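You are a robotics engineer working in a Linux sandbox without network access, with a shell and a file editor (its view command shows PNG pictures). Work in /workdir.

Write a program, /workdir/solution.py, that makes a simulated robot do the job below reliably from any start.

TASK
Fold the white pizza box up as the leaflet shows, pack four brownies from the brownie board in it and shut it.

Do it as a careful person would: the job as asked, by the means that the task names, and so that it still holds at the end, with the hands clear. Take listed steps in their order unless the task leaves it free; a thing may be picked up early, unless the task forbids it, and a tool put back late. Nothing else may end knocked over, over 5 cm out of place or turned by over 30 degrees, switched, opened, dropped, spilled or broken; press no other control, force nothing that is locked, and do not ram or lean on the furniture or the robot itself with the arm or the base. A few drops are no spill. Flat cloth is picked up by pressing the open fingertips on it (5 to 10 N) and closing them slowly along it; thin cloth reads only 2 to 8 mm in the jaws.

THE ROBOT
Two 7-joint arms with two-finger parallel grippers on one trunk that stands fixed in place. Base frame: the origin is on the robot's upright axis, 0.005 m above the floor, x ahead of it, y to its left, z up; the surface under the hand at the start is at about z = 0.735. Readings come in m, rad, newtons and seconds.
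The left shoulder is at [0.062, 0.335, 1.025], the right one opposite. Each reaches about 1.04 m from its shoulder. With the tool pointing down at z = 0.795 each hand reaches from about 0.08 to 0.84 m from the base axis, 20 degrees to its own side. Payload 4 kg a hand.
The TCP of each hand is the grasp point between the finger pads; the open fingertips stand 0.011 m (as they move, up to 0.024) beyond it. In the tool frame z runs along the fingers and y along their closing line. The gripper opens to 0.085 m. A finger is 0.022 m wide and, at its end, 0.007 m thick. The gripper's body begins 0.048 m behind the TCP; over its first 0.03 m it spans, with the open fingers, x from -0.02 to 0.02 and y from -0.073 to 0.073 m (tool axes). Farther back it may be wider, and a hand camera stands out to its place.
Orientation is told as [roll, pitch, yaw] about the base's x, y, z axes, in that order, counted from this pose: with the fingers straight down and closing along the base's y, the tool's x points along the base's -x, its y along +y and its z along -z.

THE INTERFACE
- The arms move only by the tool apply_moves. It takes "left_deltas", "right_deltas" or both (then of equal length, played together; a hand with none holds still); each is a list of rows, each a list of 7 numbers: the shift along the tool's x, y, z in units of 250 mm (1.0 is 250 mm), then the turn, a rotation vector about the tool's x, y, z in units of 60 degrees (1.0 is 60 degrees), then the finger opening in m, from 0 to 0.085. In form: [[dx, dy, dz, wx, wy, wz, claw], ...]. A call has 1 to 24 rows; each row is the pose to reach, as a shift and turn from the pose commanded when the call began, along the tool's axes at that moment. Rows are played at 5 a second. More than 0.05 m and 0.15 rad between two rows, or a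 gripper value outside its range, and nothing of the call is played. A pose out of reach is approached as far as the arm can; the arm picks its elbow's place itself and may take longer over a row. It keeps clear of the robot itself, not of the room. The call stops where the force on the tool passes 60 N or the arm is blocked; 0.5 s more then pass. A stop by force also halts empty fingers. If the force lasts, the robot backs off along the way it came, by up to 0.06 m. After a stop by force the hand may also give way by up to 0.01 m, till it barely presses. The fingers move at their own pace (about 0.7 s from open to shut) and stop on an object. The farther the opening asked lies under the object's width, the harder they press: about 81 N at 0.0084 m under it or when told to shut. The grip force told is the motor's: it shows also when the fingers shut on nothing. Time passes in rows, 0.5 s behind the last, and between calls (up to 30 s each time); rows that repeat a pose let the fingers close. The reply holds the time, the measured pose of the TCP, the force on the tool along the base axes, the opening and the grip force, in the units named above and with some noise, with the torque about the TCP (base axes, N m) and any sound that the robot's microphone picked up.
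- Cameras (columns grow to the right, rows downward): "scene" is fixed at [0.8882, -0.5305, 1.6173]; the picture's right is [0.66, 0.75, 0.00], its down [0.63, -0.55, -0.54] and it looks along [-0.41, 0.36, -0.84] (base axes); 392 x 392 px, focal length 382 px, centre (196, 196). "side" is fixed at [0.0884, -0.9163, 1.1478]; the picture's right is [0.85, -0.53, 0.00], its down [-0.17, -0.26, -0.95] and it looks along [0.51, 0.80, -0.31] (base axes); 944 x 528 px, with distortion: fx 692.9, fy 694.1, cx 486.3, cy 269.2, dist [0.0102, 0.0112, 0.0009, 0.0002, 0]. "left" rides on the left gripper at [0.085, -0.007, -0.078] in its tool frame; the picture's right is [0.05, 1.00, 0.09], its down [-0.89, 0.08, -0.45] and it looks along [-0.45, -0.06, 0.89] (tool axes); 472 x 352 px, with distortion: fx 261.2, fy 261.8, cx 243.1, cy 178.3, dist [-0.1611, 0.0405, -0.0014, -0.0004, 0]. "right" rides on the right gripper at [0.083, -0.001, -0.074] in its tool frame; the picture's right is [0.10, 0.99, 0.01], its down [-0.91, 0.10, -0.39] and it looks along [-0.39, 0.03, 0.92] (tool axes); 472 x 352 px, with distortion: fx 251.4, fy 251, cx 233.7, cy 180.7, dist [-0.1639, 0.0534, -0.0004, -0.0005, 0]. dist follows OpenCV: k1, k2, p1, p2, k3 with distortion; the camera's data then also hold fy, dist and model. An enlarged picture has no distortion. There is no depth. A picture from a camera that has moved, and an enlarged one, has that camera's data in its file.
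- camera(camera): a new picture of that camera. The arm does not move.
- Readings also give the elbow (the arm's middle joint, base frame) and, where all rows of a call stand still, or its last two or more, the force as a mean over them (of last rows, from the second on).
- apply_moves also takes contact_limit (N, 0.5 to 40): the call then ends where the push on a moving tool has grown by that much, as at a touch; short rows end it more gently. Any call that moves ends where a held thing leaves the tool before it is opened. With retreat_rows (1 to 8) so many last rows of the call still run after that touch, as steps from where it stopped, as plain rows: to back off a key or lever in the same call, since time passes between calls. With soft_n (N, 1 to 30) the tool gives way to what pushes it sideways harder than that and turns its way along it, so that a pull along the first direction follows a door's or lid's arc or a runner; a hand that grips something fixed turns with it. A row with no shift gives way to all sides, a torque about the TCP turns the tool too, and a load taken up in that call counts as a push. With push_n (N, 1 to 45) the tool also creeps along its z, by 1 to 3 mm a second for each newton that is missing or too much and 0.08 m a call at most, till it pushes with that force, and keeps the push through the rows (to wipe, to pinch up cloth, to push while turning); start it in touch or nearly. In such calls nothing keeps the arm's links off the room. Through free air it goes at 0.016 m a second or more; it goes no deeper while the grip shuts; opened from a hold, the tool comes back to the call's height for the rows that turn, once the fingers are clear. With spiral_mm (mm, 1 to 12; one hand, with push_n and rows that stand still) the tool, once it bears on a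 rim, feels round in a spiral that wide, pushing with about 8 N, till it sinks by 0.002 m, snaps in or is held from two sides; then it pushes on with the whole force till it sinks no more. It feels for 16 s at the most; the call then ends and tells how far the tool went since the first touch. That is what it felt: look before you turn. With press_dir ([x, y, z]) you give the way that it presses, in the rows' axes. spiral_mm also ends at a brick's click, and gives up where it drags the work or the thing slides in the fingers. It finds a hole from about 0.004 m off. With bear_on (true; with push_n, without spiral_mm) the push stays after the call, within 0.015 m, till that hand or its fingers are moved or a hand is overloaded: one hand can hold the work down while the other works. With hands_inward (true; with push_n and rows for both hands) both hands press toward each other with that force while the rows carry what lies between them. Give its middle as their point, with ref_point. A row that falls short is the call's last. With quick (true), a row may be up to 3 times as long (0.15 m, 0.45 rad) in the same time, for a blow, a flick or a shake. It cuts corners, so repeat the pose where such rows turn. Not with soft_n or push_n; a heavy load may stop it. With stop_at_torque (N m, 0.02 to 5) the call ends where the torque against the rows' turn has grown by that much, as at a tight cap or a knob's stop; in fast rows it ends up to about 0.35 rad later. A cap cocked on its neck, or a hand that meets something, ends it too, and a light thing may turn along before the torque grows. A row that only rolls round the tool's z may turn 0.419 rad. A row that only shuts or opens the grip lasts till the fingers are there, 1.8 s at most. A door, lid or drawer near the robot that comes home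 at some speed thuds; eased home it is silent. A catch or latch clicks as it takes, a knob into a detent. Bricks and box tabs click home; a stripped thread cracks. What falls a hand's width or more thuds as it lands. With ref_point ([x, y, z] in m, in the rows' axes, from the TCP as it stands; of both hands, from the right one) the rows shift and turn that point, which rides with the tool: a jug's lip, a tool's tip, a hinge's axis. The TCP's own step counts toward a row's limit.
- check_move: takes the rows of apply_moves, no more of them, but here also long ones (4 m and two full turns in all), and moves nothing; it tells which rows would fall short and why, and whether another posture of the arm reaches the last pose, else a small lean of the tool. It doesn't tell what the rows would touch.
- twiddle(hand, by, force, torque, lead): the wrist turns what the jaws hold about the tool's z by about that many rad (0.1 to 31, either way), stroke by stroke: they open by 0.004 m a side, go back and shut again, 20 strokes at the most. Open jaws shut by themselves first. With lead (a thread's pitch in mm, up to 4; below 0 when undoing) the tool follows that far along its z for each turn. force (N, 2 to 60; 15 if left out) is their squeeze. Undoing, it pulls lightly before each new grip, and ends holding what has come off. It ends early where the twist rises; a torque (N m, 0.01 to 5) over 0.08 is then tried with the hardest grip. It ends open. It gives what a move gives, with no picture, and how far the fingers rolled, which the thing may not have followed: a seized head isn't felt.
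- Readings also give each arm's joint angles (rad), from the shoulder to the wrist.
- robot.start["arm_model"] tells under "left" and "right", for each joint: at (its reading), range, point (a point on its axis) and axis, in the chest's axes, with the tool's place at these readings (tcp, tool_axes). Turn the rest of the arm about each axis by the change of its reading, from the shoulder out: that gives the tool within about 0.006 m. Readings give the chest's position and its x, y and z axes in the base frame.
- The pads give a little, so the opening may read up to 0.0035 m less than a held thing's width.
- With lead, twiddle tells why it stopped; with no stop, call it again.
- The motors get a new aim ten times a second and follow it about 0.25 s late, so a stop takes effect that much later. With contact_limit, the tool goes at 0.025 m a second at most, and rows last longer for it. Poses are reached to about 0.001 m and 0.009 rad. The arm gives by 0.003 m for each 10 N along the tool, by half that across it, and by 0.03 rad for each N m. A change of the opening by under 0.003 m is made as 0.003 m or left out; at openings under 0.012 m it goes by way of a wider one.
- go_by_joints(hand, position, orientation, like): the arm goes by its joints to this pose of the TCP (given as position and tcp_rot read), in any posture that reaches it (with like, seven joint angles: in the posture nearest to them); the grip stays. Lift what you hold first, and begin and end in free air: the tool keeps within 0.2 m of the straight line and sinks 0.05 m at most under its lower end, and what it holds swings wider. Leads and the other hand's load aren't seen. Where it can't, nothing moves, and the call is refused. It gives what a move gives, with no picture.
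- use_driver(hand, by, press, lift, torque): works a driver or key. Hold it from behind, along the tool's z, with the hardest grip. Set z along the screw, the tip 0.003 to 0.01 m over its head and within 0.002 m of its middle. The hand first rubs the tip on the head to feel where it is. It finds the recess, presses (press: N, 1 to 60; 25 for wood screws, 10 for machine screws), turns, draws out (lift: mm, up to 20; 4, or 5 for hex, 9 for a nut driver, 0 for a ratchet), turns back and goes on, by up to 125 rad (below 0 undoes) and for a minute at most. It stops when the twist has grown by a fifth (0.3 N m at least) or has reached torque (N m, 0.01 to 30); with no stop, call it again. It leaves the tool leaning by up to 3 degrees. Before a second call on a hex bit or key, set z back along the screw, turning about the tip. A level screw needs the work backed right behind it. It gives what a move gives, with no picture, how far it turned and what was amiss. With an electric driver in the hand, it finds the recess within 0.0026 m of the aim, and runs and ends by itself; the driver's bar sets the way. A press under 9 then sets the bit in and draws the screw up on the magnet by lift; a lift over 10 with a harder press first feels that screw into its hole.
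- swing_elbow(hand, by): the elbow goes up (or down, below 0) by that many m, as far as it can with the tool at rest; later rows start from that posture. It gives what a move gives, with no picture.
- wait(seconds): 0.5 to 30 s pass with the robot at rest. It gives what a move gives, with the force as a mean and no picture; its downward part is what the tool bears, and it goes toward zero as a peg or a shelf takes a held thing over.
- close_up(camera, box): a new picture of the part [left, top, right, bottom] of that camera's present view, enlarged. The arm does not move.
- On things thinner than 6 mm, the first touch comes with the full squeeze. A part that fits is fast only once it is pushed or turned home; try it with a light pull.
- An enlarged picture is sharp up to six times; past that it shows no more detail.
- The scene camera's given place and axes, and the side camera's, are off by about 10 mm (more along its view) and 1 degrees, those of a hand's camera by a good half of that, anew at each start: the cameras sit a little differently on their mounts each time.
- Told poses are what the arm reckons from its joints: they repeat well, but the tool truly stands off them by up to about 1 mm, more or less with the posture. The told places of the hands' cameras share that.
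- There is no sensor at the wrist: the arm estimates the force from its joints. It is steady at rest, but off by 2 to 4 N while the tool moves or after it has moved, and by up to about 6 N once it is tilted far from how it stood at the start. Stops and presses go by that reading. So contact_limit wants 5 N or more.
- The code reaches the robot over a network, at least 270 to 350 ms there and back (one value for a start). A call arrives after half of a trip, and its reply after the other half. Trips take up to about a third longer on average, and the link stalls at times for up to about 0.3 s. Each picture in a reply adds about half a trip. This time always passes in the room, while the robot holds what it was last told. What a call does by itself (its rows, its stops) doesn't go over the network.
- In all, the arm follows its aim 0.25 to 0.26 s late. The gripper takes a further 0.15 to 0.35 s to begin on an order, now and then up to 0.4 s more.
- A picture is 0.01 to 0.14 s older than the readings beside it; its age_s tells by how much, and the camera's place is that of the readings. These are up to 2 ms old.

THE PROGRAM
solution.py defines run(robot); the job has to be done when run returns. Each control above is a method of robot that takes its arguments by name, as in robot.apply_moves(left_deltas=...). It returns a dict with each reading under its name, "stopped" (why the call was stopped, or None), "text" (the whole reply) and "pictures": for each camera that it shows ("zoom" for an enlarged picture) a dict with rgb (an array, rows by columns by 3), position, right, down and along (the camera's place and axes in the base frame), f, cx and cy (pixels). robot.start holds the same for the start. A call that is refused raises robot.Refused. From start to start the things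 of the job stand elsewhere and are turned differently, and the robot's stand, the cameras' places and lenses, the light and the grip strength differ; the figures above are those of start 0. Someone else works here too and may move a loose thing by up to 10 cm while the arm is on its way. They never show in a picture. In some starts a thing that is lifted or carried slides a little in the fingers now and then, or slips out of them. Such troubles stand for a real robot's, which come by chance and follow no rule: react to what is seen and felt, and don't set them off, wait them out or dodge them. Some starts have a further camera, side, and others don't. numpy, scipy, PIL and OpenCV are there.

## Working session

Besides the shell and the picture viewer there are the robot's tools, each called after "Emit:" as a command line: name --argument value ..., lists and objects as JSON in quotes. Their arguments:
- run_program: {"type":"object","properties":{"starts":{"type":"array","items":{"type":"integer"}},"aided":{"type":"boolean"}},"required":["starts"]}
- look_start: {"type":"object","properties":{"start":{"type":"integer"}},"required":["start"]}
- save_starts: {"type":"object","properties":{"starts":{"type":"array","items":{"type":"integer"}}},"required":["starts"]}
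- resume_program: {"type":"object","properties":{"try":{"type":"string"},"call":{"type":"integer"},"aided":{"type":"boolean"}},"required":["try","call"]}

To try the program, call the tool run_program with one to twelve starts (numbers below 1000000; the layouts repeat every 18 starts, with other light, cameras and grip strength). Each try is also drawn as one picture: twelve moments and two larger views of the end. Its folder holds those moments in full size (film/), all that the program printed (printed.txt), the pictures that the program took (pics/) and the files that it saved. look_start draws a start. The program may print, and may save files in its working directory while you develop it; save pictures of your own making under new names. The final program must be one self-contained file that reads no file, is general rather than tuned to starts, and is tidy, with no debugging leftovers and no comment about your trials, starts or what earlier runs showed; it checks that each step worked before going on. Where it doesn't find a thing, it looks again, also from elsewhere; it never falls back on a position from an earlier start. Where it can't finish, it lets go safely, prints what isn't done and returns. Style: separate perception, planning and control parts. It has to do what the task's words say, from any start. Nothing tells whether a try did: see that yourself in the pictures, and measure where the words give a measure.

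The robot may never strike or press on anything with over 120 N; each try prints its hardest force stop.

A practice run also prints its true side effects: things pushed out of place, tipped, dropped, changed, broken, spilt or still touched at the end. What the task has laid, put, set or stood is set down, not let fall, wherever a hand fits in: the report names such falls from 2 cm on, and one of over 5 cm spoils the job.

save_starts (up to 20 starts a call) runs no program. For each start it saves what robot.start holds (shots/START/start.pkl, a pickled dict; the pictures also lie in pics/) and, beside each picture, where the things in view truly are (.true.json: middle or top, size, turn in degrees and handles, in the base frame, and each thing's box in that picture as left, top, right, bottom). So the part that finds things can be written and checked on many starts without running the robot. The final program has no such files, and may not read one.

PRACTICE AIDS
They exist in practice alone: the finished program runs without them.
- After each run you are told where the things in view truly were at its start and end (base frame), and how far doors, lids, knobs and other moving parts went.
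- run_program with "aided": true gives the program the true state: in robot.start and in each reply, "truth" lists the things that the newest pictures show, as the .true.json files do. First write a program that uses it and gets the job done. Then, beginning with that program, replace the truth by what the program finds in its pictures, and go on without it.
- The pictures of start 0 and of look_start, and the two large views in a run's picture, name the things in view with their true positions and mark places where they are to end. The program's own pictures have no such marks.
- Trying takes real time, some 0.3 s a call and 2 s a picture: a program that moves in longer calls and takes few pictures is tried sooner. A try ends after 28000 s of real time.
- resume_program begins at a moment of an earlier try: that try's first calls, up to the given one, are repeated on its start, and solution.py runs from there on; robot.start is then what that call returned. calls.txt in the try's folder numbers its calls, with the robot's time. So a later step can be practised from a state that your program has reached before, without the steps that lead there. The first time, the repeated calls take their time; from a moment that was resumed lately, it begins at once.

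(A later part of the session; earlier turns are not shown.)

```bash
cd /workdir; cat dev/src/1_perception.py
```

```text
# ----------------------------------------------------------------------- perception

Edges = namedtuple("Edges", "points normals")


def edges(*parts, pitch=5.0):
    """Points along lines given as (corners, height, sides), with normals that point off the card."""
    points, normals = [], []
    for corners, height, sides in parts:
        for a, b in zip(np.array(corners[:-1], float), np.array(corners[1:], float)):
            length = np.linalg.norm(b - a)
            way = (b - a) / length
            for along, side in itertools.product(np.arange(3, length - 2.5, pitch), sides):
                x, y = a + along * way
                points.append((side * x, y, height))
                normals.append((side * way[1], -way[0], 0))
    return Edges(np.array(points), np.array(normals))


BOTH = (-1, 1)
FLAT_BLANK = edges((FRONT_CUT, CARD, BOTH), (SIDE_CUT, CARD, BOTH), (LID_CUT, CARD, BOTH))


def sample(image, pixels):
    """Values of a one-channel image between its pixels."""
    return ndimage.map_coordinates(image, [pixels[..., 1], pixels[..., 0]], order=1, mode="nearest")


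class View:
    """A picture with its camera. `mount` corrects the camera's told place: a shift and a turn."""

    def __init__(self, name, picture, mount, hands):
        self.name, self.mount = name, mount
        self.rgb = np.asarray(picture["rgb"], np.float32)
        self.origin = np.array(picture["position"]) * 1000
        self.axes = np.column_stack([picture[key] for key in ("right", "down", "along")])
        self.focal = np.array([picture["f"], picture.get("fy", picture["f"])])
        self.centre = np.array([picture["cx"], picture["cy"]]) - 0.5
        self.dist = np.array(picture.get("dist", np.zeros(5)), float)
        smooth = cv2.GaussianBlur(self.rgb, (0, 0), 0.7)
        self.blue = smooth[..., 2]
        self.grey = smooth.mean(axis=2)
        self.warmth = np.log((smooth[..., 0] + 6) / (self.blue + 6))
        self.clear = self.unhidden(hands)

    @property
    def eye(self):
        return self.origin + self.axes @ self.mount[:3]

    def camera_axes(self, mount):
        return self.axes @ Rotation.from_rotvec(np.radians(mount[3:])).as_matrix()

    def project(self, points, mount=None):
        """Pixels of points in the base frame; far off the picture for those it can't show."""
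        mount = self.mount if mount is None else mount
        seen = (points - self.origin - self.axes @ mount[:3]) @ self.camera_axes(mount)
        depth = np.maximum(seen[..., 2], 1.0)
        x, y = seen[..., 0] / depth, seen[..., 1] / depth
        k1, k2, p1, p2, k3 = self.dist
        r2 = np.minimum(x * x + y * y, 2.4)
        radial = 1 + r2 * (k1 + r2 * (k2 + r2 * k3))
        skew = 2 * np.clip(p1 * y + p2 * x, -0.01, 0.01)
        bent = np.stack([x * (radial + skew) + p2 * r2, y * (radial + skew) + p1 * r2], axis=-1)
        return bent * self.focal + self.centre

    def rays(self, pixels):
        """Unit vectors in the base frame through these pixels."""
        bent = (np.asarray(pixels, float).reshape(-1, 1, 2) - self.centre) / self.focal
        flat = cv2.undistortPoints(bent, np.eye(3), self.dist).reshape(-1, 2)
        rays = np.column_stack([flat, np.ones(len(flat))]) @ self.camera_axes(self.mount).T
        return rays / np.linalg.norm(rays, axis=1, keepdims=True)

    def on_level(self, pixels, height):
        rays = self.rays(pixels)
        return self.eye + rays * ((height - self.eye[2]) / np.minimum(rays[:, 2:], -0.05))

    def unhidden(self, hands, step=4):
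        """Mask of the pixels that no hand covers."""
        rows, columns = self.grey.shape
        grid = np.stack(np.meshgrid(np.arange(step / 2, columns, step), np.arange(step / 2, rows, step)), axis=-1)
        rays = self.rays(grid)
        clear = np.ones(len(rays), bool)
        for hand, pose in hands.items():
            middles, radii = pose.spheres(body=hand != self.name)
            offsets = middles - self.eye
            along = rays @ offsets.T
            clear &= ~((along > 0) & ((offsets ** 2).sum(axis=1) - along ** 2 < radii ** 2)).any(axis=1)
        coarse = clear.reshape(grid.shape[:2]).astype(np.float32)
        return cv2.resize(coarse, (columns, rows), interpolation=cv2.INTER_NEAREST)

    def shows(self, pixels):
        rows, columns = self.grey.shape
        within = (pixels >= 1).all(axis=-1) & (pixels < (columns - 2, rows - 2)).all(axis=-1)
        return within & (sample(self.clear, pixels) > 0.5)


class Chart:
    """A level grid of cells, on which pictures are laid out as seen from straight above."""

    def __init__(self, low, high, height, cell):
        self.low, self.height, self.cell = np.array(low[:2], float), height, cell
        x, y = np.meshgrid(np.arange(low[0], high[0], cell), np.arange(low[1], high[1], cell))
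        self.points = np.stack([x, y, np.full(x.shape, float(height))], axis=-1)

    def cells(self, points):
        return (points[..., :2] - self.low) / self.cell

    def read(self, view, image):
        """The image's values on the chart, and where the view shows it."""
        pixels = view.project(self.points)
        return sample(image, pixels), view.shows(pixels)

    def paleness(self, view):
        """From -1 on wood to 1 on things as colourless as the card; 0 where nothing is seen."""
        warmth, shown = self.read(view, view.warmth)
        if shown.sum() < 100:
            return np.zeros(shown.shape, np.float32)
        pale, wood = np.percentile(warmth[shown], (8, 85))
        step = np.clip((wood - pale) / 2, 0.08, 0.25)
        return (np.clip((pale + step - warmth) / (0.5 * step), -1, 1) * shown).astype(np.float32)


def search_shape(views, shape, low, high, table, yaws, cell=4.0, gap=7.0):
    """Rough place of card with these edges, its origin within low..high, and how well it matches."""
    reach = int(np.ceil((np.linalg.norm(shape.points[:, :2], axis=1).max() + gap) / cell)) + 1
    levels = []
    for level in np.unique(shape.points[:, 2]):
        chart = Chart(np.array(low) - reach * cell, np.array(high) + reach * cell, table + level, cell)
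        pale = np.clip(sum(chart.paleness(view) for view in views), -1, 1)
        levels.append((shape.points[:, 2] == level, cv2.GaussianBlur(pale, (0, 0), 0.8)))
    best = (-np.inf, None)
    for yaw in yaws:
        score = 0
        for chosen, pale in levels:
            stencil = np.zeros((2 * reach + 1, 2 * reach + 1), np.float32)
            for side in (1, -1):
                spots = (shape.points[chosen] - side * gap * shape.normals[chosen]) @ turn("z", yaw).T
                column, row = (np.round(spots[:, :2] / cell).astype(int) + reach).T
                np.add.at(stencil, (row, column), side / (2 * len(shape.points)))
            score = score + cv2.matchTemplate(pale, stencil, cv2.TM_CCORR)
        row, column = np.unravel_index(score.argmax(), score.shape)
        if score[row, column] > best[0]:
            best = (score[row, column], Frame((low[0] + column * cell, low[1] + row * cell, table), yaw))
    return best[1], best[0]


Sighting = namedtuple("Sighting", "view points pixels normals scale looked")


def sight_edges(view, shape, place, leeway):
    """Where the picture shows the card ending, within `leeway` of each expected edge point."""
    pixels = view.project(place.at(shape.points))
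    tangents = view.project(place.at(shape.points + np.cross(UP, shape.normals))) - pixels
    normals = tangents[:, ::-1] * (1, -1) / (np.linalg.norm(tangents, axis=1, keepdims=True) + 1e-9)
    scale = ((view.project(place.at(shape.points + shape.normals)) - pixels) * normals).sum(axis=1)
    normals, scale = normals * np.sign(scale)[:, None], np.abs(scale)
    span = np.clip(leeway * scale, 2, 30)
    ends = (span + 3)[:, None] * normals
    usable = view.shows(pixels - ends) & view.shows(pixels + ends) & (scale > 0.15)
    points, pixels, normals, scale, span = (v[usable] for v in (shape.points, pixels, normals, scale, span))

    steps = np.arange(-36, 36.1, 0.5)
    lines = pixels[:, None] + steps[None, :, None] * normals[:, None]
    beside = normals[:, None, ::-1] * (1, -1)
    blue, warmth = (np.mean([sample(image, lines + k * beside) for k in (-1.5, 0, 1.5)], axis=0)
                    for image in (view.blue, view.warmth))
    drop = np.roll(blue, 1, axis=1) - np.roll(blue, -1, axis=1)
    warming = np.roll(warmth, -7, axis=1) - np.roll(warmth, 5, axis=1)
    merit = drop * np.clip(warming / 0.15, 0, 1) * (np.abs(steps) <= span[:, None])
    merit *= (drop >= np.roll(drop, 1, axis=1)) & (drop > np.roll(drop, -1, axis=1))
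    line, best = np.arange(len(points)), merit.argmax(axis=1)
    before, peak, after = (drop[line, best + k] for k in (-1, 0, 1))
    offset = steps[best] + 0.25 * (after - before) / np.maximum(2 * peak - before - after, 1e-6)
    found = merit[line, best] > 0.04 * blue[line, best]
    return Sighting(view, points[found], (pixels + offset[:, None] * normals)[found], normals[found],
                    scale[found], len(points))


def misfit(sighting, place, mount=None):
    """Distances in pixels between the sighted edges and those of card at this place."""
    expected = sighting.view.project(place.at(sighting.points), mount)
    return ((sighting.pixels - expected) * sighting.normals).sum(axis=1)


MOUNT_DOUBT = np.array([6, 6, 9, 0.7, 0.7, 0.7])


def fit_shape(views, shape, place, leeways=(8, 4, 2.5), table_doubt=0.01, calibrate=False):
    """Exact place of card with these edges, and the share of the edges in view that agree.

    The table's height may give by about `table_doubt`. With `calibrate`, the cameras'
    mounts are fitted too and are corrected in place.
    """
    mounts = {view.name: view.mount for view in views} if calibrate else {}
    table = place.origin[2]

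    def unpack(values):
        return Frame(values[:3], values[3]), dict(zip(mounts, values[4:].reshape(-1, 6)))

    def errors(values):
        frame, tried = unpack(values)
        off = np.concatenate([misfit(s, frame, tried.get(s.view.name)) for s in sightings])
        off = np.sign(off) * slack * np.sqrt(np.log1p((off / slack) ** 2))
        return np.concatenate([off, [(values[2] - table) / table_doubt], (values[:4] - start[:4]) / 30]
                              + [mount / MOUNT_DOUBT for mount in tried.values()])

    for leeway in leeways:
        sightings = [sight_edges(view, shape, place, leeway) for view in views]
        slack = leeway / 4
        start = np.concatenate([place.origin, [place.yaw], *mounts.values()])
        place, fitted = unpack(least_squares(errors, start, x_scale="jac", max_nfev=25).x)
        for name, mount in fitted.items():
            mounts[name][:] = mount
    agreeing = sum((np.abs(misfit(s, place)) < np.maximum(1.0, 1.5 * s.scale)).sum() for s in sightings)
    return place, agreeing / max(sum(s.looked for s in sightings), 25)
```

```bash
cd /workdir; cat dev/src/2a_planning.py dev/src/2b_folds.py
```

```text
# ------------------------------------------------------------------------- planning

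Stroke = namedtuple("Stroke", "poses step dwell", defaults=(40, 0))
SHOULDER = {"left": np.array([60.0, 335.0, 1025.0]), "right": np.array([60.0, -335.0, 1025.0])}
UPPER_ARM, FOREARM, WRIST = 421.0, 314.0, 310.0


def divided(start, poses, step, most_turn=0.14):
    """The way through the poses, cut into rows."""
    rows = []
    for pose in poses:
        rotation = Rotation.from_matrix(start.axes.T @ pose.axes).as_rotvec()
        shift = pose.tcp - start.tcp
        count = int(np.ceil(max(np.linalg.norm(shift) / step, np.linalg.norm(rotation) / most_turn, 0.5) - 1e-6))
        rows += [Pose(start.tcp + shift * k / count,
                      start.axes @ Rotation.from_rotvec(rotation * k / count).as_matrix(), pose.opening)
                 for k in range(1, count)] + [pose]
        start = pose
    return rows


def lean_and_roll(hand, pose):
    """The hand's lean as a rotation vector, and its camera's heading, counted round from the arm's."""
    axis = np.cross(UP, -pose.axes[:, 2])
    lean = axis / max(np.linalg.norm(axis), 1e-9) * np.arccos(np.clip(-pose.axes[2, 2], -1, 1))
    camera = heading(Rotation.from_rotvec(-lean).apply(pose.axes[:, 0]))
    arm = heading(pose.tcp - WRIST * pose.axes[:, 2] - SHOULDER[hand])
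    return lean, arm + wrap(camera - arm)


def free_way(hand, start, goal):
    """Poses on the straight line to the goal, on which the camera never faces its shoulder."""
    (lean0, roll0), (lean1, roll1) = lean_and_roll(hand, start), lean_and_roll(hand, goal)
    count = int(abs(roll1 - roll0) // 60) + 1
    return [Pose(start.tcp + (goal.tcp - start.tcp) * t,
                 Rotation.from_rotvec(lean0 + (lean1 - lean0) * t).as_matrix()
                 @ turn("z", roll0 + (roll1 - roll0) * t + 180) @ TOOL_DOWN, goal.opening)
            for t in np.arange(1, count) / count] + [goal]


def elbows(hand, wrists):
    """Where the elbow stands for these wrist places, if it is as high as it can be."""
    line = wrists - SHOULDER[hand]
    length = np.linalg.norm(line, axis=-1, keepdims=True)
    way = line / length
    along = np.clip((length ** 2 + UPPER_ARM ** 2 - FOREARM ** 2) / (2 * length), -UPPER_ARM, UPPER_ARM)
    across = UP - way * way[..., 2:]
    across /= np.linalg.norm(across, axis=-1, keepdims=True)
    return SHOULDER[hand] + along * way + np.sqrt(UPPER_ARM ** 2 - along ** 2) * across


def reach_margin(hand, poses, shifts=np.zeros(3)):
    """How much reach is left at the worst of the poses, for each shift of them; a degree counts 2 mm."""
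    fingers, camera = (np.array([pose.axes[:, k] for pose in poses]) for k in (2, 0))
    wrists = np.array([pose.tcp for pose in poses]) - WRIST * fingers + np.asarray(shifts)[..., None, :]
    length = np.linalg.norm(wrists - SHOULDER[hand], axis=-1)
    forearm = wrists - elbows(hand, wrists)
    forearm /= np.linalg.norm(forearm, axis=-1, keepdims=True)
    bend = np.degrees(np.arccos(np.clip((forearm * fingers).sum(axis=-1), -1, 1)))
    roll = np.degrees(np.arctan2((forearm * np.cross(fingers, camera)).sum(axis=-1), (forearm * camera).sum(axis=-1)))
    roll_left = 165 - np.abs(roll) + 3 * np.maximum(25 - bend, 0)
    return np.min([725 - length, length - 265, 2 * (115 - bend), 2 * roll_left], axis=(0, -1))


def arm_spheres(hand, pose):
    wrist = pose.tcp - WRIST * pose.axes[:, 2]
    elbow = elbows(hand, wrist)
    links = np.vstack([np.linspace(SHOULDER[hand], elbow, 8), np.linspace(elbow, wrist, 7)])
    middles, radii = pose.spheres()
    return np.vstack([middles, links]), np.concatenate([radii, np.full(len(links), 52)])


def arm_gap(hand, poses, other_pose):
    """The least room between one arm in these poses and the other arm."""
    middles, radii = (np.concatenate(part) for part in zip(*(arm_spheres(hand, pose) for pose in poses)))
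    other_middles, other_radii = arm_spheres(OTHER[hand], other_pose)
    return (np.linalg.norm(middles[:, None] - other_middles, axis=2) - radii[:, None] - other_radii).min()


def poses_of(strokes):
    return [pose for stroke in strokes for pose in stroke.poses]


def survey_poses(hand):
    side, y = (1, 300) if hand == "left" else (-1, -200)
    room = Frame()
    return [room.hand(560, y, 1150, 0, 85, 45, 180), room.hand(480, y, 1060, 0, 85, 10, 180),
            room.hand(460, y, 1060, side * 85, 85)]


def rest_pose(hand):
    return Frame().hand(480, 520 if hand == "left" else -300, 1020, 0, 85)


def hover_pose(hand, spot, height, swing=0.0, lean=0.0):
    """Over a spot or as near as the arm gets at ease, the camera swung out of the arm's line."""
    line = (spot - SHOULDER[hand]) * (1, 1, 0)
    length = np.linalg.norm(line)
    x, y, _ = SHOULDER[hand] + line * np.clip(length, 400 + 330 * sind(lean), 620 + 330 * sind(lean)) / length
    return Frame((x, y, spot[2]), heading(line) + swing).hand(0, 0, height, 0, 85, lean, 180)


# The folds. A flap's frame lies on its crease, with x pointing outward along the flat flap.

def outward(side):
    return 90 - 90 * side


def pressing_pose(box, x, y, camera, lean, toward):
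    """Shut fingers, their lowest corner on the box's floor."""
    corner = 11 * abs(cosd(camera - toward)) + 7 * abs(sind(camera - toward))
    return box.hand(x, y, CARD + corner * sind(lean), camera, 0, lean, toward)


def side_strokes(box, side, camera):
    """A pad lifts the side wall by its edge, then folds it far over, so that it springs back upright."""
    flap = box.sub(side * SIDE_X, 0, yaw=outward(side))
    bite, radius = SIDE - 9, 0.7 * SIDE

    def pad(x, z):
        return flap.hand(x, 0, z + 0.7, camera - outward(side), 60, 6, 0, pad=0)

    over = [pad(SIDE, 2), pad(0.75 * SIDE, 0.41 * SIDE), pad(0.5 * SIDE, 0.58 * SIDE)]
    over += [pad(radius * cosd(a) + 1.5 * sind(a), 1.5 + radius * sind(a) - 1.5 * cosd(a))
             for a in np.linspace(90, 155, 5)]
    return [Stroke([pad(SIDE + 8, 70), pad(SIDE + 8, 8)]),
            Stroke([pad(SIDE + 8, -3), pad(bite, -3), pad(bite, -3)], 5),
            Stroke([pad(bite * cosd(a), (bite + 2) * sind(a)) for a in np.linspace(6, 55, 9)], 6),
            Stroke([pad(SIDE + 6, 23), pad(SIDE + 6, 3)], 12),
            Stroke(over, 9, dwell=6),
            Stroke(over[-2:2:-1] + [pad(0.5 * SIDE, radius + 5), pad(0.5 * SIDE, 80)], 15)]


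def ear_strokes(box, side, end):
    """Shut fingers fold an ear flat against its side wall, from where it springs back square."""
    slope = 77

    def behind(angle, up=16):
        thick = 1.5 + 11 * abs(sind(angle)) + 7 * abs(cosd(angle))
        along, inward = 36 * cosd(angle) + thick * sind(angle), 36 * sind(angle) - thick * cosd(angle)
        return box.hand(side * (SIDE_X + up * cosd(slope) - inward * sind(slope)), end * (EAR_Y + along),
                        1.5 + up * sind(slope) + inward * cosd(slope) / 2, 90, 0, 12, outward(side))

    return [Stroke([behind(-20, 70), behind(-20)]),
            Stroke([behind(a) for a in np.linspace(0, 90, 7)], 10),
            Stroke([behind(a) for a in np.linspace(90, 170, 7)] + [behind(170)] * 3, 10),
            Stroke([behind(a) for a in np.linspace(170, 90, 4)] + [behind(90, 80)], 15)]


def upright_strokes(box, side):
    """Pushes a side wall back upright after its ears were folded."""
    flap = box.sub(side * SIDE_X, 0, yaw=outward(side))

    def tips(x, z):
        return flap.hand(x, 0, z, 90 - outward(side))

    return [Stroke([tips(30, 85), tips(30, 30)]), Stroke([tips(7, 30), tips(7, 30), tips(25, 30)], 8),
            Stroke([tips(30, 90)])]


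def front_frame(box):
    return box.sub(0, -END_Y, yaw=-90)


def on_inner_wall(wall, bend, along):
    """A point on the inner wall's back, with the front wall at one angle and the inner wall bent by another."""
    angle = wall + bend
    return (WALL * cosd(wall) + along * cosd(angle) + 1.5 * sind(angle),
            1.5 + WALL * sind(wall) + along * sind(angle) - 1.5 * cosd(angle))


def front_lift_strokes(box):
    """A pad lifts the front's free edge and breaks its creases."""
    flap, length = front_frame(box), WALL + INNER_WALL

    def pad(x, z, lean=7):
        return flap.hand(x, 0, z + 0.7, -90, 50, lean, 0, pad=0)

    def on_edge(wall, bend, bite, lean=7):
        x, z = on_inner_wall(wall, bend, INNER_WALL)
        return pad(x - bite, z - 3, lean)

    def on_back(wall, bend):
        x, z = on_inner_wall(wall, bend, 44)
        return pad(x - 2 * sind(wall + bend), z + 2 * cosd(wall + bend), 0)

    return [Stroke([pad(length + 8, 90), pad(length + 8, 8)]),
            Stroke([pad(length + 8, -3), pad(length - 10, -3), pad(length - 10, -3)], 5),
            Stroke([pad(length - 11, 15), pad(length - 10, 5), pad(length + 3, 4), pad(length + 3, -1),
                    pad(length - 10, -1)], 4),
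            Stroke([on_edge(3, 4, 10), on_edge(6, 11, 10), on_edge(9, 22, 9), on_edge(12, 36, 7, 3)], 8),
            Stroke([on_edge(15, 52, 5, 0), on_edge(20, 70, 3, 0)], 8),
            *(Stroke([on_back(*angles)], 8) for angles in ((30, 80), (48, 74), (65, 71), (82, 69))),
            Stroke([pad(5, 76, 0), pad(40, 72, 0), pad(70, 72, 0), pad(70, 100, 0)], 15)]


def front_roll_strokes(box):
    """Rolls the inner wall over the ears and squeezes it against the front wall at its foot."""
    flap = front_frame(box)

    def tips(x, z):
        return flap.hand(x, 0, z, -90)

    def inner_pad(x, z, opening, lean=0):
        return flap.hand(x, 0, z, -90, opening, lean, 0, pad=180)

    strokes = [Stroke([tips(85, 100)] * 4 + [tips(85, 62)])]
    for wall, bend in ((36, 38), (52, 48), (68, 58), (81, 70), (83, 86), (85, 102)):
        x, z = on_inner_wall(wall, bend, 40)
        strokes.append(Stroke([tips(x + 5, z)], 7))
    strokes += [Stroke([inner_pad(-33, 45.5, 0, -14)], 7),
                Stroke([inner_pad(-33, 45.5, opening, -14) for opening in [*range(4, 45, 4), 44, 44]], 7),
                Stroke([inner_pad(-37, 42, 44)], 7)]
    for angle, radius in ((15, 32), (30, 34), (45, 36), (55, 38), (63, 42)):
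        x = -7 - radius * cosd(angle) - 1.5 * sind(angle)
        strokes.append(Stroke([inner_pad(x, 42 - radius * sind(angle), 5 - x)] * 2, 5))
    return strokes + [Stroke([inner_pad(2 - opening, 4.5, opening)] * 3, 5) for opening in (26, 22, 18, 14, 10, 7)]


def front_seat_strokes(box):
    """Lets go of the front and presses on its top, which puts the tabs into their slots."""
    flap = front_frame(box)
    astride = flap.hand(-3, 0, 6, -90, 26)

    def tips(z):
        return flap.hand(-6, 0, z, -90)

    return [Stroke([astride] * 4, 5), Stroke([astride.shifted(70 * UP)]), Stroke([tips(70)] * 4 + [tips(52)]),
            *(Stroke([tips(z)], 4) for z in (44, 40, 36))]


def lid_frame(box, wall, slope):
    """On the lid's crease, with z up the lid and y out of its back; both angles count from lying flat."""
    return box.sub(0, END_Y + WALL * cosd(wall), 1.5 + WALL * sind(wall), axes=turn("x", slope - 90))


def lid_lift_strokes(box):
    """A pad lifts the lid by the edge of its flap till it stands, and the fingers take hold of it."""
    flap, length = box.sub(0, END_Y, yaw=90), WALL + LID + FLAP
    bite = LID + FLAP - 7

    def pad(x, z, lean=7):
        return flap.hand(x, 0, z + 0.8, -90, 44, lean, 0, pad=0)

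    def on_lid(wall, slope, along=bite, lean=7):
        return pad(WALL * cosd(wall) + along * cosd(slope), WALL * sind(wall) + along * sind(slope) - 1, lean)

    standing = lid_frame(box, 8, 90)
    return [Stroke([pad(length + 8, 90), pad(length + 8, 8)]),
            Stroke([pad(length + 8, -3), pad(length - 7, -3), pad(length - 7, -3)], 5),
            Stroke([on_lid(2, 5), on_lid(4, 12)], 10),
            Stroke([on_lid(5, 22), on_lid(4, 35)], 12),
            Stroke([on_lid(2, 50), on_lid(2, 62)], 15),
            Stroke([on_lid(5, 75, 160, 3), on_lid(8, 89, 155, 0)], 20),
            Stroke([on_lid(8, 89, 125, 0)] + [standing.hand(0, 1.5 - gap / 2, 125, 0, gap) for gap in (30, 20, 10)]
                   + [standing.hand(0, 0, 125, 0, 1)] * 4)]


def back_wall_strokes(box):
    """Pulls the held lid forward till the back wall stands, and lets both spring back."""
    def holding(wall, slope, opening=1, up=125):
        return lid_frame(box, wall, slope).hand(0, 0, up, 0, opening)

    return [Stroke([holding(25, 90), holding(45, 90), holding(60, 93)], 10),
            Stroke([holding(75, 97), holding(92, 100)], 10),
            Stroke([holding(70, 88), holding(50, 80)] + [holding(50, 80, 40)] * 4, 20),
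            Stroke([holding(45, 70, 40), holding(45, 70, 40, 200)], 20)]


LID_AT_REST = (38.5, 72)


def wing_pinch(box, side, angle, opening, up=105):
    wing = lid_frame(box, *LID_AT_REST).sub(side * WING_X, 0, yaw=-side * angle)
    return wing.hand(side * 28, 0, up, 0, opening, 15, outward(side))


def wing_grasp_strokes(box, side):
    return [Stroke([wing_pinch(box, side, 0, 50, 200), wing_pinch(box, side, 0, 50)]),
            Stroke([wing_pinch(box, side, 0, 1)] * 2)]


def wing_turn_strokes(box, side):
    """Turns the held wing in as far as the fingers fit, and lets it go."""
    def turning(start, end, count):
        return [wing_pinch(box, side, angle, 1) for angle in np.linspace(start, end, count)]

    return [Stroke(turning(0, 60, 9)), Stroke(turning(60, 125, 9)),
            Stroke(turning(125, 60, 5) + [wing_pinch(box, side, 60, 25)] * 2 + [wing_pinch(box, side, 60, 25, 200)])]


def across_wing(box, side, out, front, up=116, back=1.5, opening=None, lean=25, away=0):
    """One pad behind the lid near a wing's crease, the other by `out` and `front` from it, on the wing."""
    span = np.array([out / cosd(lean), front])
    width = np.linalg.norm(span)
    axes = turn("y", side * lean) @ turn("z", side * np.degrees(np.arctan2(*span)))
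    pivot = lid_frame(box, LID_AT_REST[0] + 8, 90).sub(side * (WING_X - 20 + away), back, up, axes=axes)
    return pivot.hand(side * 11, -width / 2, 0, 0, width if opening is None else opening)


def wing_flatten_strokes(box, side):
    """Squeezes a wing flat against the lid, from where it springs back square."""
    def across(*place, **more):
        return across_wing(box, side, *place, **more)

    def folding(start, end, count):
        return [across(20 + 26 * cosd(a) + 1.5 * sind(a), 1.5 + 26 * sind(a) - 1.5 * cosd(a))
                for a in np.linspace(start, end, count)]

    return [Stroke([across(50, 35, up, 58, lean=0, away=55) for up in (170, 116)]
                   + [across(50, 35, 116, 58), across(50, 35), across(46, 24), across(46, 24)]),
            Stroke(folding(55, 100, 7)), Stroke(folding(100, 140, 6)),
            Stroke([across(0, 14), across(0, 8), across(0, 7, opening=5)])]


def wing_release_strokes(box, side):
    return [Stroke([across_wing(box, side, 0, 7, opening=50), across_wing(box, side, 15, 60, back=45),
                    across_wing(box, side, 15, 60, 190, 60, lean=0, away=10)])]


def flap_pinch(box, share, angle, opening, up=12):
    """On the lid's flap, with the lid laid back by a share of the way that keeps the hand upright."""
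    wall, slope = np.array(LID_AT_REST) * (1 - share) + np.array([28, 50]) * share
    return lid_frame(box, wall, slope).sub(-40, 0, LID, axes=turn("x", angle)).hand(0, 0, up, 0, opening)


def flap_grasp_strokes(box):
    return [Stroke([flap_pinch(box, 0, 0, 50, 60), flap_pinch(box, 0, 0, 50)]), Stroke([flap_pinch(box, 0, 0, 1)] * 2)]


def flap_turn_strokes(box):
    """Creases the flap only so far that its spring later holds the lid shut."""
    return [Stroke([flap_pinch(box, t, 100 * t, 1) for t in np.linspace(0, 1, 11)]),
            Stroke([flap_pinch(box, t, 50 + 50 * t, 1) for t in np.linspace(1, 0, 6)]),
            Stroke([flap_pinch(box, 0, 50, 30)] * 2 + [flap_pinch(box, 0, 50, 30, 60)])]


def shutting_turns(box):
    """Strokes of both hands in turn: the left lays the lid over, the right tucks its flap in."""
    def front(y, z, lean=45):
        return box.hand(0, y - 7 * cosd(lean), z - 7 * sind(lean), 0, 0, lean, -90)

    def back(y, z):
        return box.hand(0, y + 7, z, 0)

    def on_flap(slope, bend):
        angle = slope + bend
        return front(END_Y + LID * cosd(slope) + 20 * cosd(angle) + 1.5 * sind(angle),
                     1.5 + WALL + LID * sind(slope) + 20 * sind(angle) - 1.5 * cosd(angle), 30)

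    return [("left", Stroke([back(250, 220), back(230, 58)])),
            ("right", Stroke([front(-100, 90), front(-100, 32), front(-79, 32)])),
            *(("left", Stroke([back(*spot)], 10)) for spot in ((130, 58), (100, 58), (80, 60), (62, 60), (48, 57))),
            ("right", Stroke([front(-125, 40), front(-125, 135, 30), on_flap(143, 50)])),
            ("right", Stroke([on_flap(150, 50), on_flap(159, 50)], 10)),
            ("left", Stroke([back(55, 75), back(100, 60), back(100, 30), back(79, 30)], 20)),
            ("right", Stroke([on_flap(159, bend) for bend in (70, 85, 100, 112)], 5)),
            ("right", Stroke([on_flap(164, 112), on_flap(169, 108)], 5)),
            ("right", Stroke([front(-90, 55, 30), front(-90, 110, 20)], 15)),
            ("right", Stroke([front(-48, 100, 15), front(-48, 60, 15)], 15)),
            ("right", Stroke([front(-48, 46, 15)], 5))]
```

```bash
cd /workdir; cat dev/src/3_control.py; cat dev/dbg.py dev/load.py dev/last.sh dev/mont.py
```

```text
# -------------------------------------------------------------------------- control

ELBOW_UP = [0, 0.5, 0, 1.6, 0, 1, 0]


class Arms:
    """Moves the hands through poses in the base frame, and takes pictures."""

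    def __init__(self, robot):
        self.robot, self.reply = robot, robot.start
        self.commanded = {hand: self.pose(hand) for hand in HANDS}
        self.wanted = dict(self.commanded)
        self.mounts = {name: np.zeros(6) for name in ("scene",) + HANDS}
        self.heard = ""

    def pose(self, hand):
        axes = Rotation.from_euler("xyz", self.reply[hand + "_tcp_rot"]).as_matrix() @ TOOL_DOWN
        opening = float(np.clip(self.reply[hand + "_width"] * 1000, 0, 85))
        return Pose(np.array(self.reply[hand + "_position"]) * 1000, axes, opening)

    def force(self, hand):
        return np.array(self.reply[hand + "_ft_force"])

    def grip(self, hand):
        return self.reply[hand + "_grip_force"]

    def look(self, camera):
        picture = self.robot.camera(camera=camera)["pictures"][camera]
        return View(camera, picture, self.mounts[camera], {hand: self.pose(hand) for hand in HANDS})

    def wait(self, seconds):
        self.reply = self.robot.wait(seconds=seconds)

    def rows(self, hand, poses):
        start = self.commanded[hand]
        return [[*((pose.tcp - start.tcp) @ start.axes / 250),
                 *(Rotation.from_matrix(start.axes.T @ pose.axes).as_rotvec() / np.radians(60)),
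                 float(pose.opening) / 1000] for pose in poses]

    def move(self, step=40, touch=None, **ways):
        """Leads the hands through their poses, `step` at most in a row.

        With `touch`, ends at a push of that many newtons and tells whether there was one.
        """
        paths = {hand: divided(self.commanded[hand], way, step) for hand, way in ways.items()}
        options = {"contact_limit": touch} if touch else {}
        for _ in range(max(map(len, paths.values())) + 8):
            for hand in HANDS:
                if hand not in paths and self.wanted[hand] is not self.commanded[hand]:
                    paths[hand] = [self.wanted[hand]]
            paths = {hand: divided(self.commanded[hand], path, 45) for hand, path in paths.items()}
            count = max(map(len, paths.values()))
            paths = {hand: path + path[-1:] * (count - len(path)) for hand, path in paths.items()}
            played = min(count, 24)
            self.reply = self.robot.apply_moves(
                **{hand + "_deltas": self.rows(hand, path[:played]) for hand, path in paths.items()}, **options)
            self.heard += self.reply.get("heard") or ""
            for hand, path in paths.items():
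                self.commanded[hand] = self.wanted[hand] = path[played - 1]

            text = self.reply["text"]
            if self.reply["stopped"] or "commanded pose is now the measured" in text:
                self.commanded = {hand: self.pose(hand).opened(self.wanted[hand].opening) for hand in HANDS}
                if "left the tool" not in text:
                    self.wanted.update({hand: self.commanded[hand] for hand in ways})
                    if touch and self.reply["stopped"]:
                        return True
                    raise Failure("an arm stopped short: %s" % (self.reply["stopped"] or "out of reach"))
                row = re.search(r"stopped in row (\d+)", text)
                played = int(row.group(1)) - 1 if row else played - 1
            if played == count:
                return False
            paths = {hand: path[played:] for hand, path in paths.items()}
        raise Failure("an arm keeps stopping")

    def play(self, hand, strokes):
        for stroke in strokes:
            self.move(stroke.step, **{hand: stroke.poses})
            if stroke.dwell:
                self.wait(stroke.dwell)

    def travel(self, **goals):
        """Through free air, the wrists turning the way round that their joints allow."""
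        self.move(**{hand: free_way(hand, self.commanded[hand], goal) for hand, goal in goals.items()})

    def rise(self, level, *hands):
        """Straight up, till the fingertips are at this level."""
        low = {hand: self.commanded[hand] for hand in hands if self.commanded[hand].tips[2] < level - 1}
        if low:
            self.move(25, **{hand: [pose.shifted(UP * (level - pose.tips[2]))] for hand, pose in low.items()})

    def unwind(self, hand, goal):
        """Goes to a pose in free air with the elbow up and the wrist in the middle of its range."""
        try:
            self.reply = self.robot.go_by_joints(
                hand=hand, position=list(goal.tcp / 1000), like=ELBOW_UP,
                orientation=list(Rotation.from_matrix(goal.axes @ TOOL_DOWN).as_euler("xyz")))
        except self.robot.Refused:
            self.travel(**{hand: goal})
            return
        reached = self.pose(hand) if self.reply["stopped"] else goal
        self.commanded[hand] = self.wanted[hand] = reached.opened(self.wanted[hand].opening)


import pickle
np.set_printoptions(suppress=True,precision=1,linewidth=200)
def things(r):
    t=r.get('truth') or []
    return t['things'] if isinstance(t,dict) else t
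SEEN={}
def ang(r):
    o=[]
    for t in things(r):
        k=''.join(w[0] for w in t['name'][16:].split()).upper()
        if 'now' in t and abs(t['now']-SEEN.get(k,0))>=1.5: o.append(k+'=%d'%t['now']); SEEN[k]=t['now']
        if t['name']=='white pizza box':
            s=' box %d %d y%d t%d'%(round(t['centre'][0]*1000),round(t['centre'][1]*1000),t['yaw'],t['tilt'])
            if SEEN.get('box')!=s: o.insert(0,s); SEEN['box']=s
    return ' '.join(sorted(o))
SHOTS=[]
def _look(self,camera):
    r=self.robot.camera(camera=camera); picture=r['pictures'][camera]
    hands={h:self.pose(h) for h in HANDS}
    import sys
    f=sys._getframe(1); names=[]
    while f and len(names)<5: names.append(f.f_code.co_name); f=f.f_back
    pickle.dump(dict(name=camera,picture=picture,hands={h:tuple(p) for h,p in hands.items()},truth=things(r),mount=self.mounts[camera].copy(),time=self.reply['time'],who=names,box=getattr(JOB[0],'box',None) and (JOB[0].box.origin,JOB[0].box.yaw)),open('v%03d.pkl'%len(SHOTS),'wb'))
    SHOTS.append(1)
    return View(camera,picture,self.mounts[camera],hands)
Arms.look=_look
JOB=[None]
import pickle,glob,json,time,sys,os
exec(''.join(open(f).read() for f in sorted(glob.glob('/workdir/dev/src/*.py'))))
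np.set_printoptions(suppress=True,precision=1,linewidth=200)
def load(f,mounts=None):
    d=pickle.load(open(f,'rb'))
    v=View(d['name'],d['picture'],d['mount'] if mounts is None else mounts[d['name']],{h:Pose(*p) for h,p in d['hands'].items()})
    v.truth=d['truth']; v.d=d
    return v
def grid(ims,cols,out='/workdir/pics/m.png'):
    H=max(i.shape[0] for i in ims);W=max(i.shape[1] for i in ims)
    M=np.zeros((H*((len(ims)+cols-1)//cols),W*cols,3),np.uint8)
    for k,i in enumerate(ims):
        i=np.clip(i,0,255).astype(np.uint8); i=i if i.ndim==3 else i[...,None]
        M[k//cols*H:k//cols*H+i.shape[0],k%cols*W:k%cols*W+i.shape[1]]=i
    cv2.imwrite(out,M[...,::-1])
#!/bin/bash
# usage: last.sh cols width
cd /workdir; date; R=$(ls -d runs/* | tail -1); echo $R; rm -f pics/m.png
n=$(wc -c < $R/printed.txt); if [ $n -gt 2500 ]; then head -c $((n-2450)) $R/printed.txt; fi
python3 dev/mont.py ${1:-3} 0 ${2:-450} $R/pics/*zoom.png 2>/dev/null
import sys,glob,numpy as np
from PIL import Image,ImageDraw
def mont(files,out,cols=3,rot=0,w=None):
    ims=[Image.open(f).convert('RGB').rotate(rot) for f in files]
    if w: ims=[i.resize((w,int(i.height*w/i.width)),Image.LANCZOS) for i in ims]
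    W=max(i.width for i in ims);H=max(i.height for i in ims)
    M=Image.new('RGB',(W*min(cols,len(ims)),H*((len(ims)+cols-1)//cols)))
    for k,i in enumerate(ims):
        ImageDraw.Draw(i).text((3,3),files[k].split('/')[-1][:-4],fill=(0,255,0))
        M.paste(i,(k%cols*W,k//cols*H))
    M.save(out)
if __name__=='__main__':
    mont(sys.argv[4:],'pics/m.png',int(sys.argv[1]),int(sys.argv[2]),int(sys.argv[3]) or None)
```

```bash
cd /workdir; tail -n 90 solution.py; ls runs | tail -20; ls runs/046*; ls runs/047_start18; cat dev/t_blank.py
```

```text
            self.move(stroke.step, **{hand: stroke.poses})
            if stroke.dwell:
                self.wait(stroke.dwell)

    def travel(self, **goals):
        """Through free air, the wrists turning the way round that their joints allow."""
        self.move(**{hand: free_way(hand, self.commanded[hand], goal) for hand, goal in goals.items()})

    def rise(self, level, *hands):
        """Straight up, till the fingertips are at this level."""
        low = {hand: self.commanded[hand] for hand in hands if self.commanded[hand].tips[2] < level - 1}
        if low:
            self.move(25, **{hand: [pose.shifted(UP * (level - pose.tips[2]))] for hand, pose in low.items()})

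    def unwind(self, hand, goal):
        """Goes to a pose in free air with the elbow up and the wrist in the middle of its range."""
        try:
            self.reply = self.robot.go_by_joints(
                hand=hand, position=list(goal.tcp / 1000), like=ELBOW_UP,
                orientation=list(Rotation.from_matrix(goal.axes @ TOOL_DOWN).as_euler("xyz")))
        except self.robot.Refused:
            self.travel(**{hand: goal})
            return
        reached = self.pose(hand) if self.reply["stopped"] else goal
        self.commanded[hand] = self.wanted[hand] = reached.opened(self.wanted[hand].opening)


import pickle
np.set_printoptions(suppress=True,precision=1,linewidth=200)
def things(r):
    t=r.get('truth') or []
    return t['things'] if isinstance(t,dict) else t
SEEN={}
def ang(r):
    o=[]
    for t in things(r):
        k=''.join(w[0] for w in t['name'][16:].split()).upper()
        if 'now' in t and abs(t['now']-SEEN.get(k,0))>=1.5: o.append(k+'=%d'%t['now']); SEEN[k]=t['now']
        if t['name']=='white pizza box':
            s=' box %d %d y%d t%d'%(round(t['centre'][0]*1000),round(t['centre'][1]*1000),t['yaw'],t['tilt'])
            if SEEN.get('box')!=s: o.insert(0,s); SEEN['box']=s
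    return ' '.join(sorted(o))
SHOTS=[]
def _look(self,camera):
    r=self.robot.camera(camera=camera); picture=r['pictures'][camera]
    hands={h:self.pose(h) for h in HANDS}
    import sys
    f=sys._getframe(1); names=[]
    while f and len(names)<5: names.append(f.f_code.co_name); f=f.f_back
    pickle.dump(dict(name=camera,picture=picture,hands={h:tuple(p) for h,p in hands.items()},truth=things(r),mount=self.mounts[camera].copy(),time=self.reply['time'],who=names,box=getattr(JOB[0],'box',None) and (JOB[0].box.origin,JOB[0].box.yaw)),open('v%03d.pkl'%len(SHOTS),'wb'))
    SHOTS.append(1)
    return View(camera,picture,self.mounts[camera],hands)
Arms.look=_look
JOB=[None]
def run(robot):
    a=Arms(robot)
    for h in HANDS: a.unwind(h,survey_pose(h))
    views=[a.look(c) for c in ('left','right','scene')]
    B,sc=search_shape(views,FLAT_BLANK,(250,-300),(800,500),740,range(-180,180,3))
    B,q=fit_shape(views,FLAT_BLANK,B,(20,12,6,3),10,True)
    print('survey %.2f %.2f'%(sc,q),B.origin,'%.1f'%B.yaw)
    br=np.mean([t['centre'] for t in things(robot.start) if t['name']=='brownie'],0)*1000
    for cam,z in ((0,220),(90,170),(-70,170)):
        a.travel(right=Frame((br[0],br[1],B.origin[2])).hand(0,0,z,cam,85,12,cam+180),left=rest_pose('left')); a.look('right')
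    mid=B.at((0,40,0))
    for h in ('right','left'):
        d=(mid-SHOULDER[h])[:2]; n=np.linalg.norm(d); xy=SHOULDER[h][:2]+d*min(1,600/n); az=heading(d)
        for k,(cam,z,ln) in enumerate(((-80,170,0),(0,260,25),(80,170,0))):
            if k==0: a.travel(**{OTHER[h]:rest_pose(OTHER[h])})
            a.travel(**{h:Frame((*xy,B.origin[2])).hand(0,0,z,az+cam,85,ln,az+cam+180)}); views.append(a.look(h))
    B,q=fit_shape(views,FLAT_BLANK,B,(12,6,3),10,True)
    print('calib %.2f'%q,B.origin,'%.1f'%B.yaw)
    spots=B.at([(s*x,y,0) for s in (-1,1) for x,y in ((108,-98),(108,0),(108,98),(60,-146),(99,203),(60,140))])
    pairs=[(min(p[1]-q[1],200)+.3*min(np.linalg.norm(p-q),280)-max(0,np.linalg.norm((p-SHOULDER['left'])[:2])-520)-max(0,np.linalg.norm((q-SHOULDER['right'])[:2])-520),p,q) for p in spots for q in spots if np.linalg.norm(p-q)>200]
    _,p,q=max(pairs,key=lambda t:t[0]); sp={'left':B.local(p),'right':B.local(q)}
    print(sp)
    def po(F,h,z): 
        to=heading(SHOULDER[h]-B.at(sp[h]))-B.yaw
        return F.hand(sp[h][0],sp[h][1],z+11*sind(12),-B.yaw,0,12,to)
    a.travel(**{h:po(B,h,60) for h in HANDS}); a.move(**{h:[po(B,h,14)] for h in HANDS})
    for h in HANDS: a.look(h)
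    f0={h:a.force(h) for h in HANDS}
    a.move(5,**{h:[po(B,h,-4)] for h in HANDS})
    print('touch',[(B.local(a.pose(h).tips)[2]-11*sind(12)-3).round(1) for h in HANDS],[a.force(h)-f0[h] for h in HANDS],ang(a.reply))
    sg=1 if B.yaw<-90 else -1
    Fs=[Frame(B.origin+(0,60*t,0),B.yaw+sg*20*t) for t in np.linspace(0,1,11)[1:]]
    a.move(**{h:[po(F,h,-4) for F in Fs] for h in HANDS})
    print('drag',Fs[-1].origin,Fs[-1].yaw.round(1),[a.force(h)-f0[h] for h in HANDS],ang(a.reply))
    a.rise(B.origin[2]+120,*HANDS); print(ang(a.reply))
    for h in HANDS: a.look(h)
044_start2
045_start0
045_start1
045_start3
045_start4
045_start5
045_start6
046_start2
047_start18
047_start19
047_start23
047_start25
047_start26
047_start27
047_start28
047_start29
047_start31
047_start32
047_start33
047_start35
calls.txt
film
film.png
pics
printed.txt
solution.py
calls.txt
film
film.png
pics
printed.txt
solution.py
v000.pkl
v001.pkl
v002.pkl
v003.pkl
v004.pkl
v005.pkl
v006.pkl
v007.pkl
v008.pkl
v009.pkl
v010.pkl
v011.pkl
v012.pkl
v013.pkl
v014.pkl
v015.pkl
import pickle,glob,json,time,sys
exec(open('dev/src/0_geometry.py').read()+open('dev/src/1_perception.py').read())
np.set_printoptions(suppress=True,precision=1,linewidth=200)
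def pose(r,h): return Pose(np.array(r[h+'_position'])*1000,Rotation.from_euler('xyz',r[h+'_tcp_rot']).as_matrix()@TOOL_DOWN,min(85,r[h+'_width']*1000))
ims=[]
for s in range(18):
    d=pickle.load(open(f'shots/{s}/start.pkl','rb'))
    T=None
    for f in glob.glob(f'shots/{s}/pics/*.true.json'):
        t=json.load(open(f)); t=t['things'] if isinstance(t,dict) else t
        for x in t:
            if x['name']=='white pizza box': T=x
    t0=time.time()
    views=[View(n,p,np.zeros(6),{h:pose(d,h) for h in HANDS}) for n,p in d['pictures'].items() if n!='side']
    pl,sc=search_shape(views,FLAT_BLANK,(250,-300),(800,500),740,range(-180,180,3))
    t1=time.time()
    p2,q=fit_shape(views,FLAT_BLANK,pl,(20,12,6,3),10,True)
    print(s,'%.2f'%sc,pl.origin[:2]-np.array(T['centre'][:2])*1000,'%.0f'%wrap(pl.yaw-T['yaw']),'|','%.2f'%q,p2.origin-np.array(T['centre'])*1000+[0,0,1.5],'%.1f'%wrap(p2.yaw-T['yaw']),'%.1f %.1f'%(t1-t0,time.time()-t1))
```

View /workdir/start0/pics/000_scene.png

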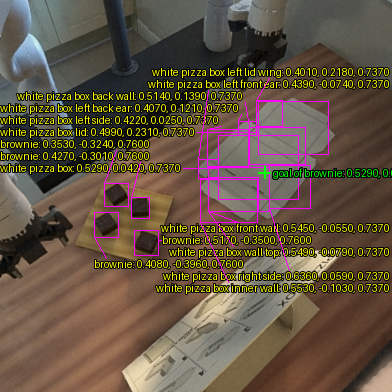

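View /workdir/start0/pics/000_side.png

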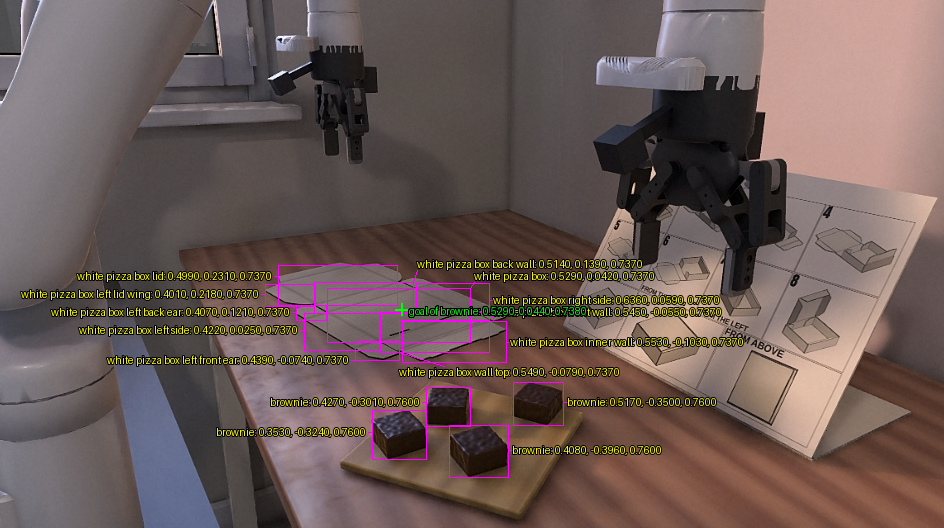

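```bash
cd /workdir; for r in 025 032 034 041 046; do echo "== $r"; head -3 runs/${r}_start2/calls.txt | cut -c1-200; awk '/^def run\(/{p=1} p' runs/${r}_start2/solution.py | head -60; done
```

```text
== 025
1 8.1 s go_by_joints
2 17.1 s go_by_joints
3 20.3 s apply_moves
def run(robot):
    a=Arms(robot); B=boxframe(robot.start)
    pic=lambda:zoom_at(robot,'scene',B.P(-30,-70,40),80)
    a.go(left=B.pose(0,45,100,90,0,25,90))
    hold(a,B,'left',-35,30,135,25,135,30)
    front1(a,B,'right',180,pic)
== 032
1 8.1 s go_by_joints
2 17.1 s go_by_joints
3 20.3 s apply_moves
def run(robot):
    a=Arms(robot); B=boxframe(robot.start)
    p,R,g=a.cmd['left']; a.go(left=[(p+[0,0,90],R,0),(p+[0,120,90],R,0)])
    B2=Frame([390,220,B.o[2]],-90)
    carry(a,B,B2,'right',180)
    B=boxframe(a.last)
    seat(a,B,'right',180)
    pic=lambda:zoom_at(robot,'scene',B.P(0,170,40),150)
    lidflaps(a,pic)
== 034
1 8.1 s go_by_joints
2 17.1 s go_by_joints
3 20.3 s apply_moves
def run(robot):
    a=Arms(robot); B=boxframe(robot.start)
    p,R,g=a.cmd['left']; a.go(left=[(np.array([550,450,900.]),R,0)])
    carry(a,B,Frame([450,170,B.o[2]],-30),'right',180)
    B=boxframe(a.last)
    pic=lambda:zoom_at(robot,'scene',B.P(0,90,110),150)
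    hold(a,B,'right',0,-25,180,15,-90,30)
    a.joints('left',B.pose(0,290,100,0,44),[0,.5,0,1.6,0,1,0])
    raise_lid(a,B,'left',pic)
    pic()
== 041
1 8.1 s go_by_joints
2 17.1 s go_by_joints
3 20.3 s apply_moves
def run(robot):
    a=Arms(robot); B=boxframe(robot.start)
    a.go(left=[B.pose(-40,150,240,0,30),B.pose(0,250,220,0,0)])
    r=robot.camera(camera='scene')
    br=[t for t in things(r) if t['name']=='brownie']
    print(br)
    h='right'
    for k,(t,(x,y)) in enumerate(zip(br,[(-36,34),(36,34),(-36,-26),(36,-26)])):
        yaw=(t['yaw']-B.yaw+45)%90-45+B.yaw
        n=round((yaw-t['yaw'])/90)%2
        w=t['size'][1-n]*1000
        F=Frame(np.array(t['centre'][:2]+[t['foot_top_z'][0]])*1000,yaw)
        a.go(right=[F.pose(0,0,100,0,70),F.pose(0,0,8,0,70)])
        p,R,_=F.pose(0,0,5,0,w)
        for d in [2,1,0.5,0,-.5,-1,-1.5,-2,-3,-4,-5][:6+[0,2,3,5][k]]:
            a.go(right=[(p,R,w+8)]*2); a.go(right=[(p,R,w+d)]*3)
            print(k,'w%.1f'%w,d,'width %.1f'%(a.last['right_width']*1000),'grip',a.last['right_grip_force'])
        g=w+d
        a.go(20,right=F.pose(0,0,90,0,g)); st(a,F,'up %.1f'%a.last['right_grip_force'],h)
        a.go(30,right=[B.pose(x,y,100,0,g),B.pose(x,y,20,0,g)]); a.go(5,right=B.pose(x,y,8,0,g)); st(a,B,'down %.1f'%a.last['right_grip_force'],h)
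        p,R,_=B.pose(x,y,8,0,g)
        a.go(right=[(p,R,w+8)]*2+[(p+[0,0,100],R,w+8)])
    zoom_at(robot,'scene',B.P(0,0,70),130)
    robot.camera(camera='right')
== 046
1 8.1 s go_by_joints
2 17.1 s go_by_joints
3 20.3 s apply_moves
def run(robot):
    a=Arms(robot); B=boxframe(robot.start)
    pic=lambda:zoom_at(robot,'scene',B.P(0,0,70),130)
    pack(a,B,[t for t in things(robot.start) if t['name']=='brownie']); pic()
    B=boxframe(a.last)
    shut(a,B,pic)
    a.wait(20); st(a,B,'later','right')
```

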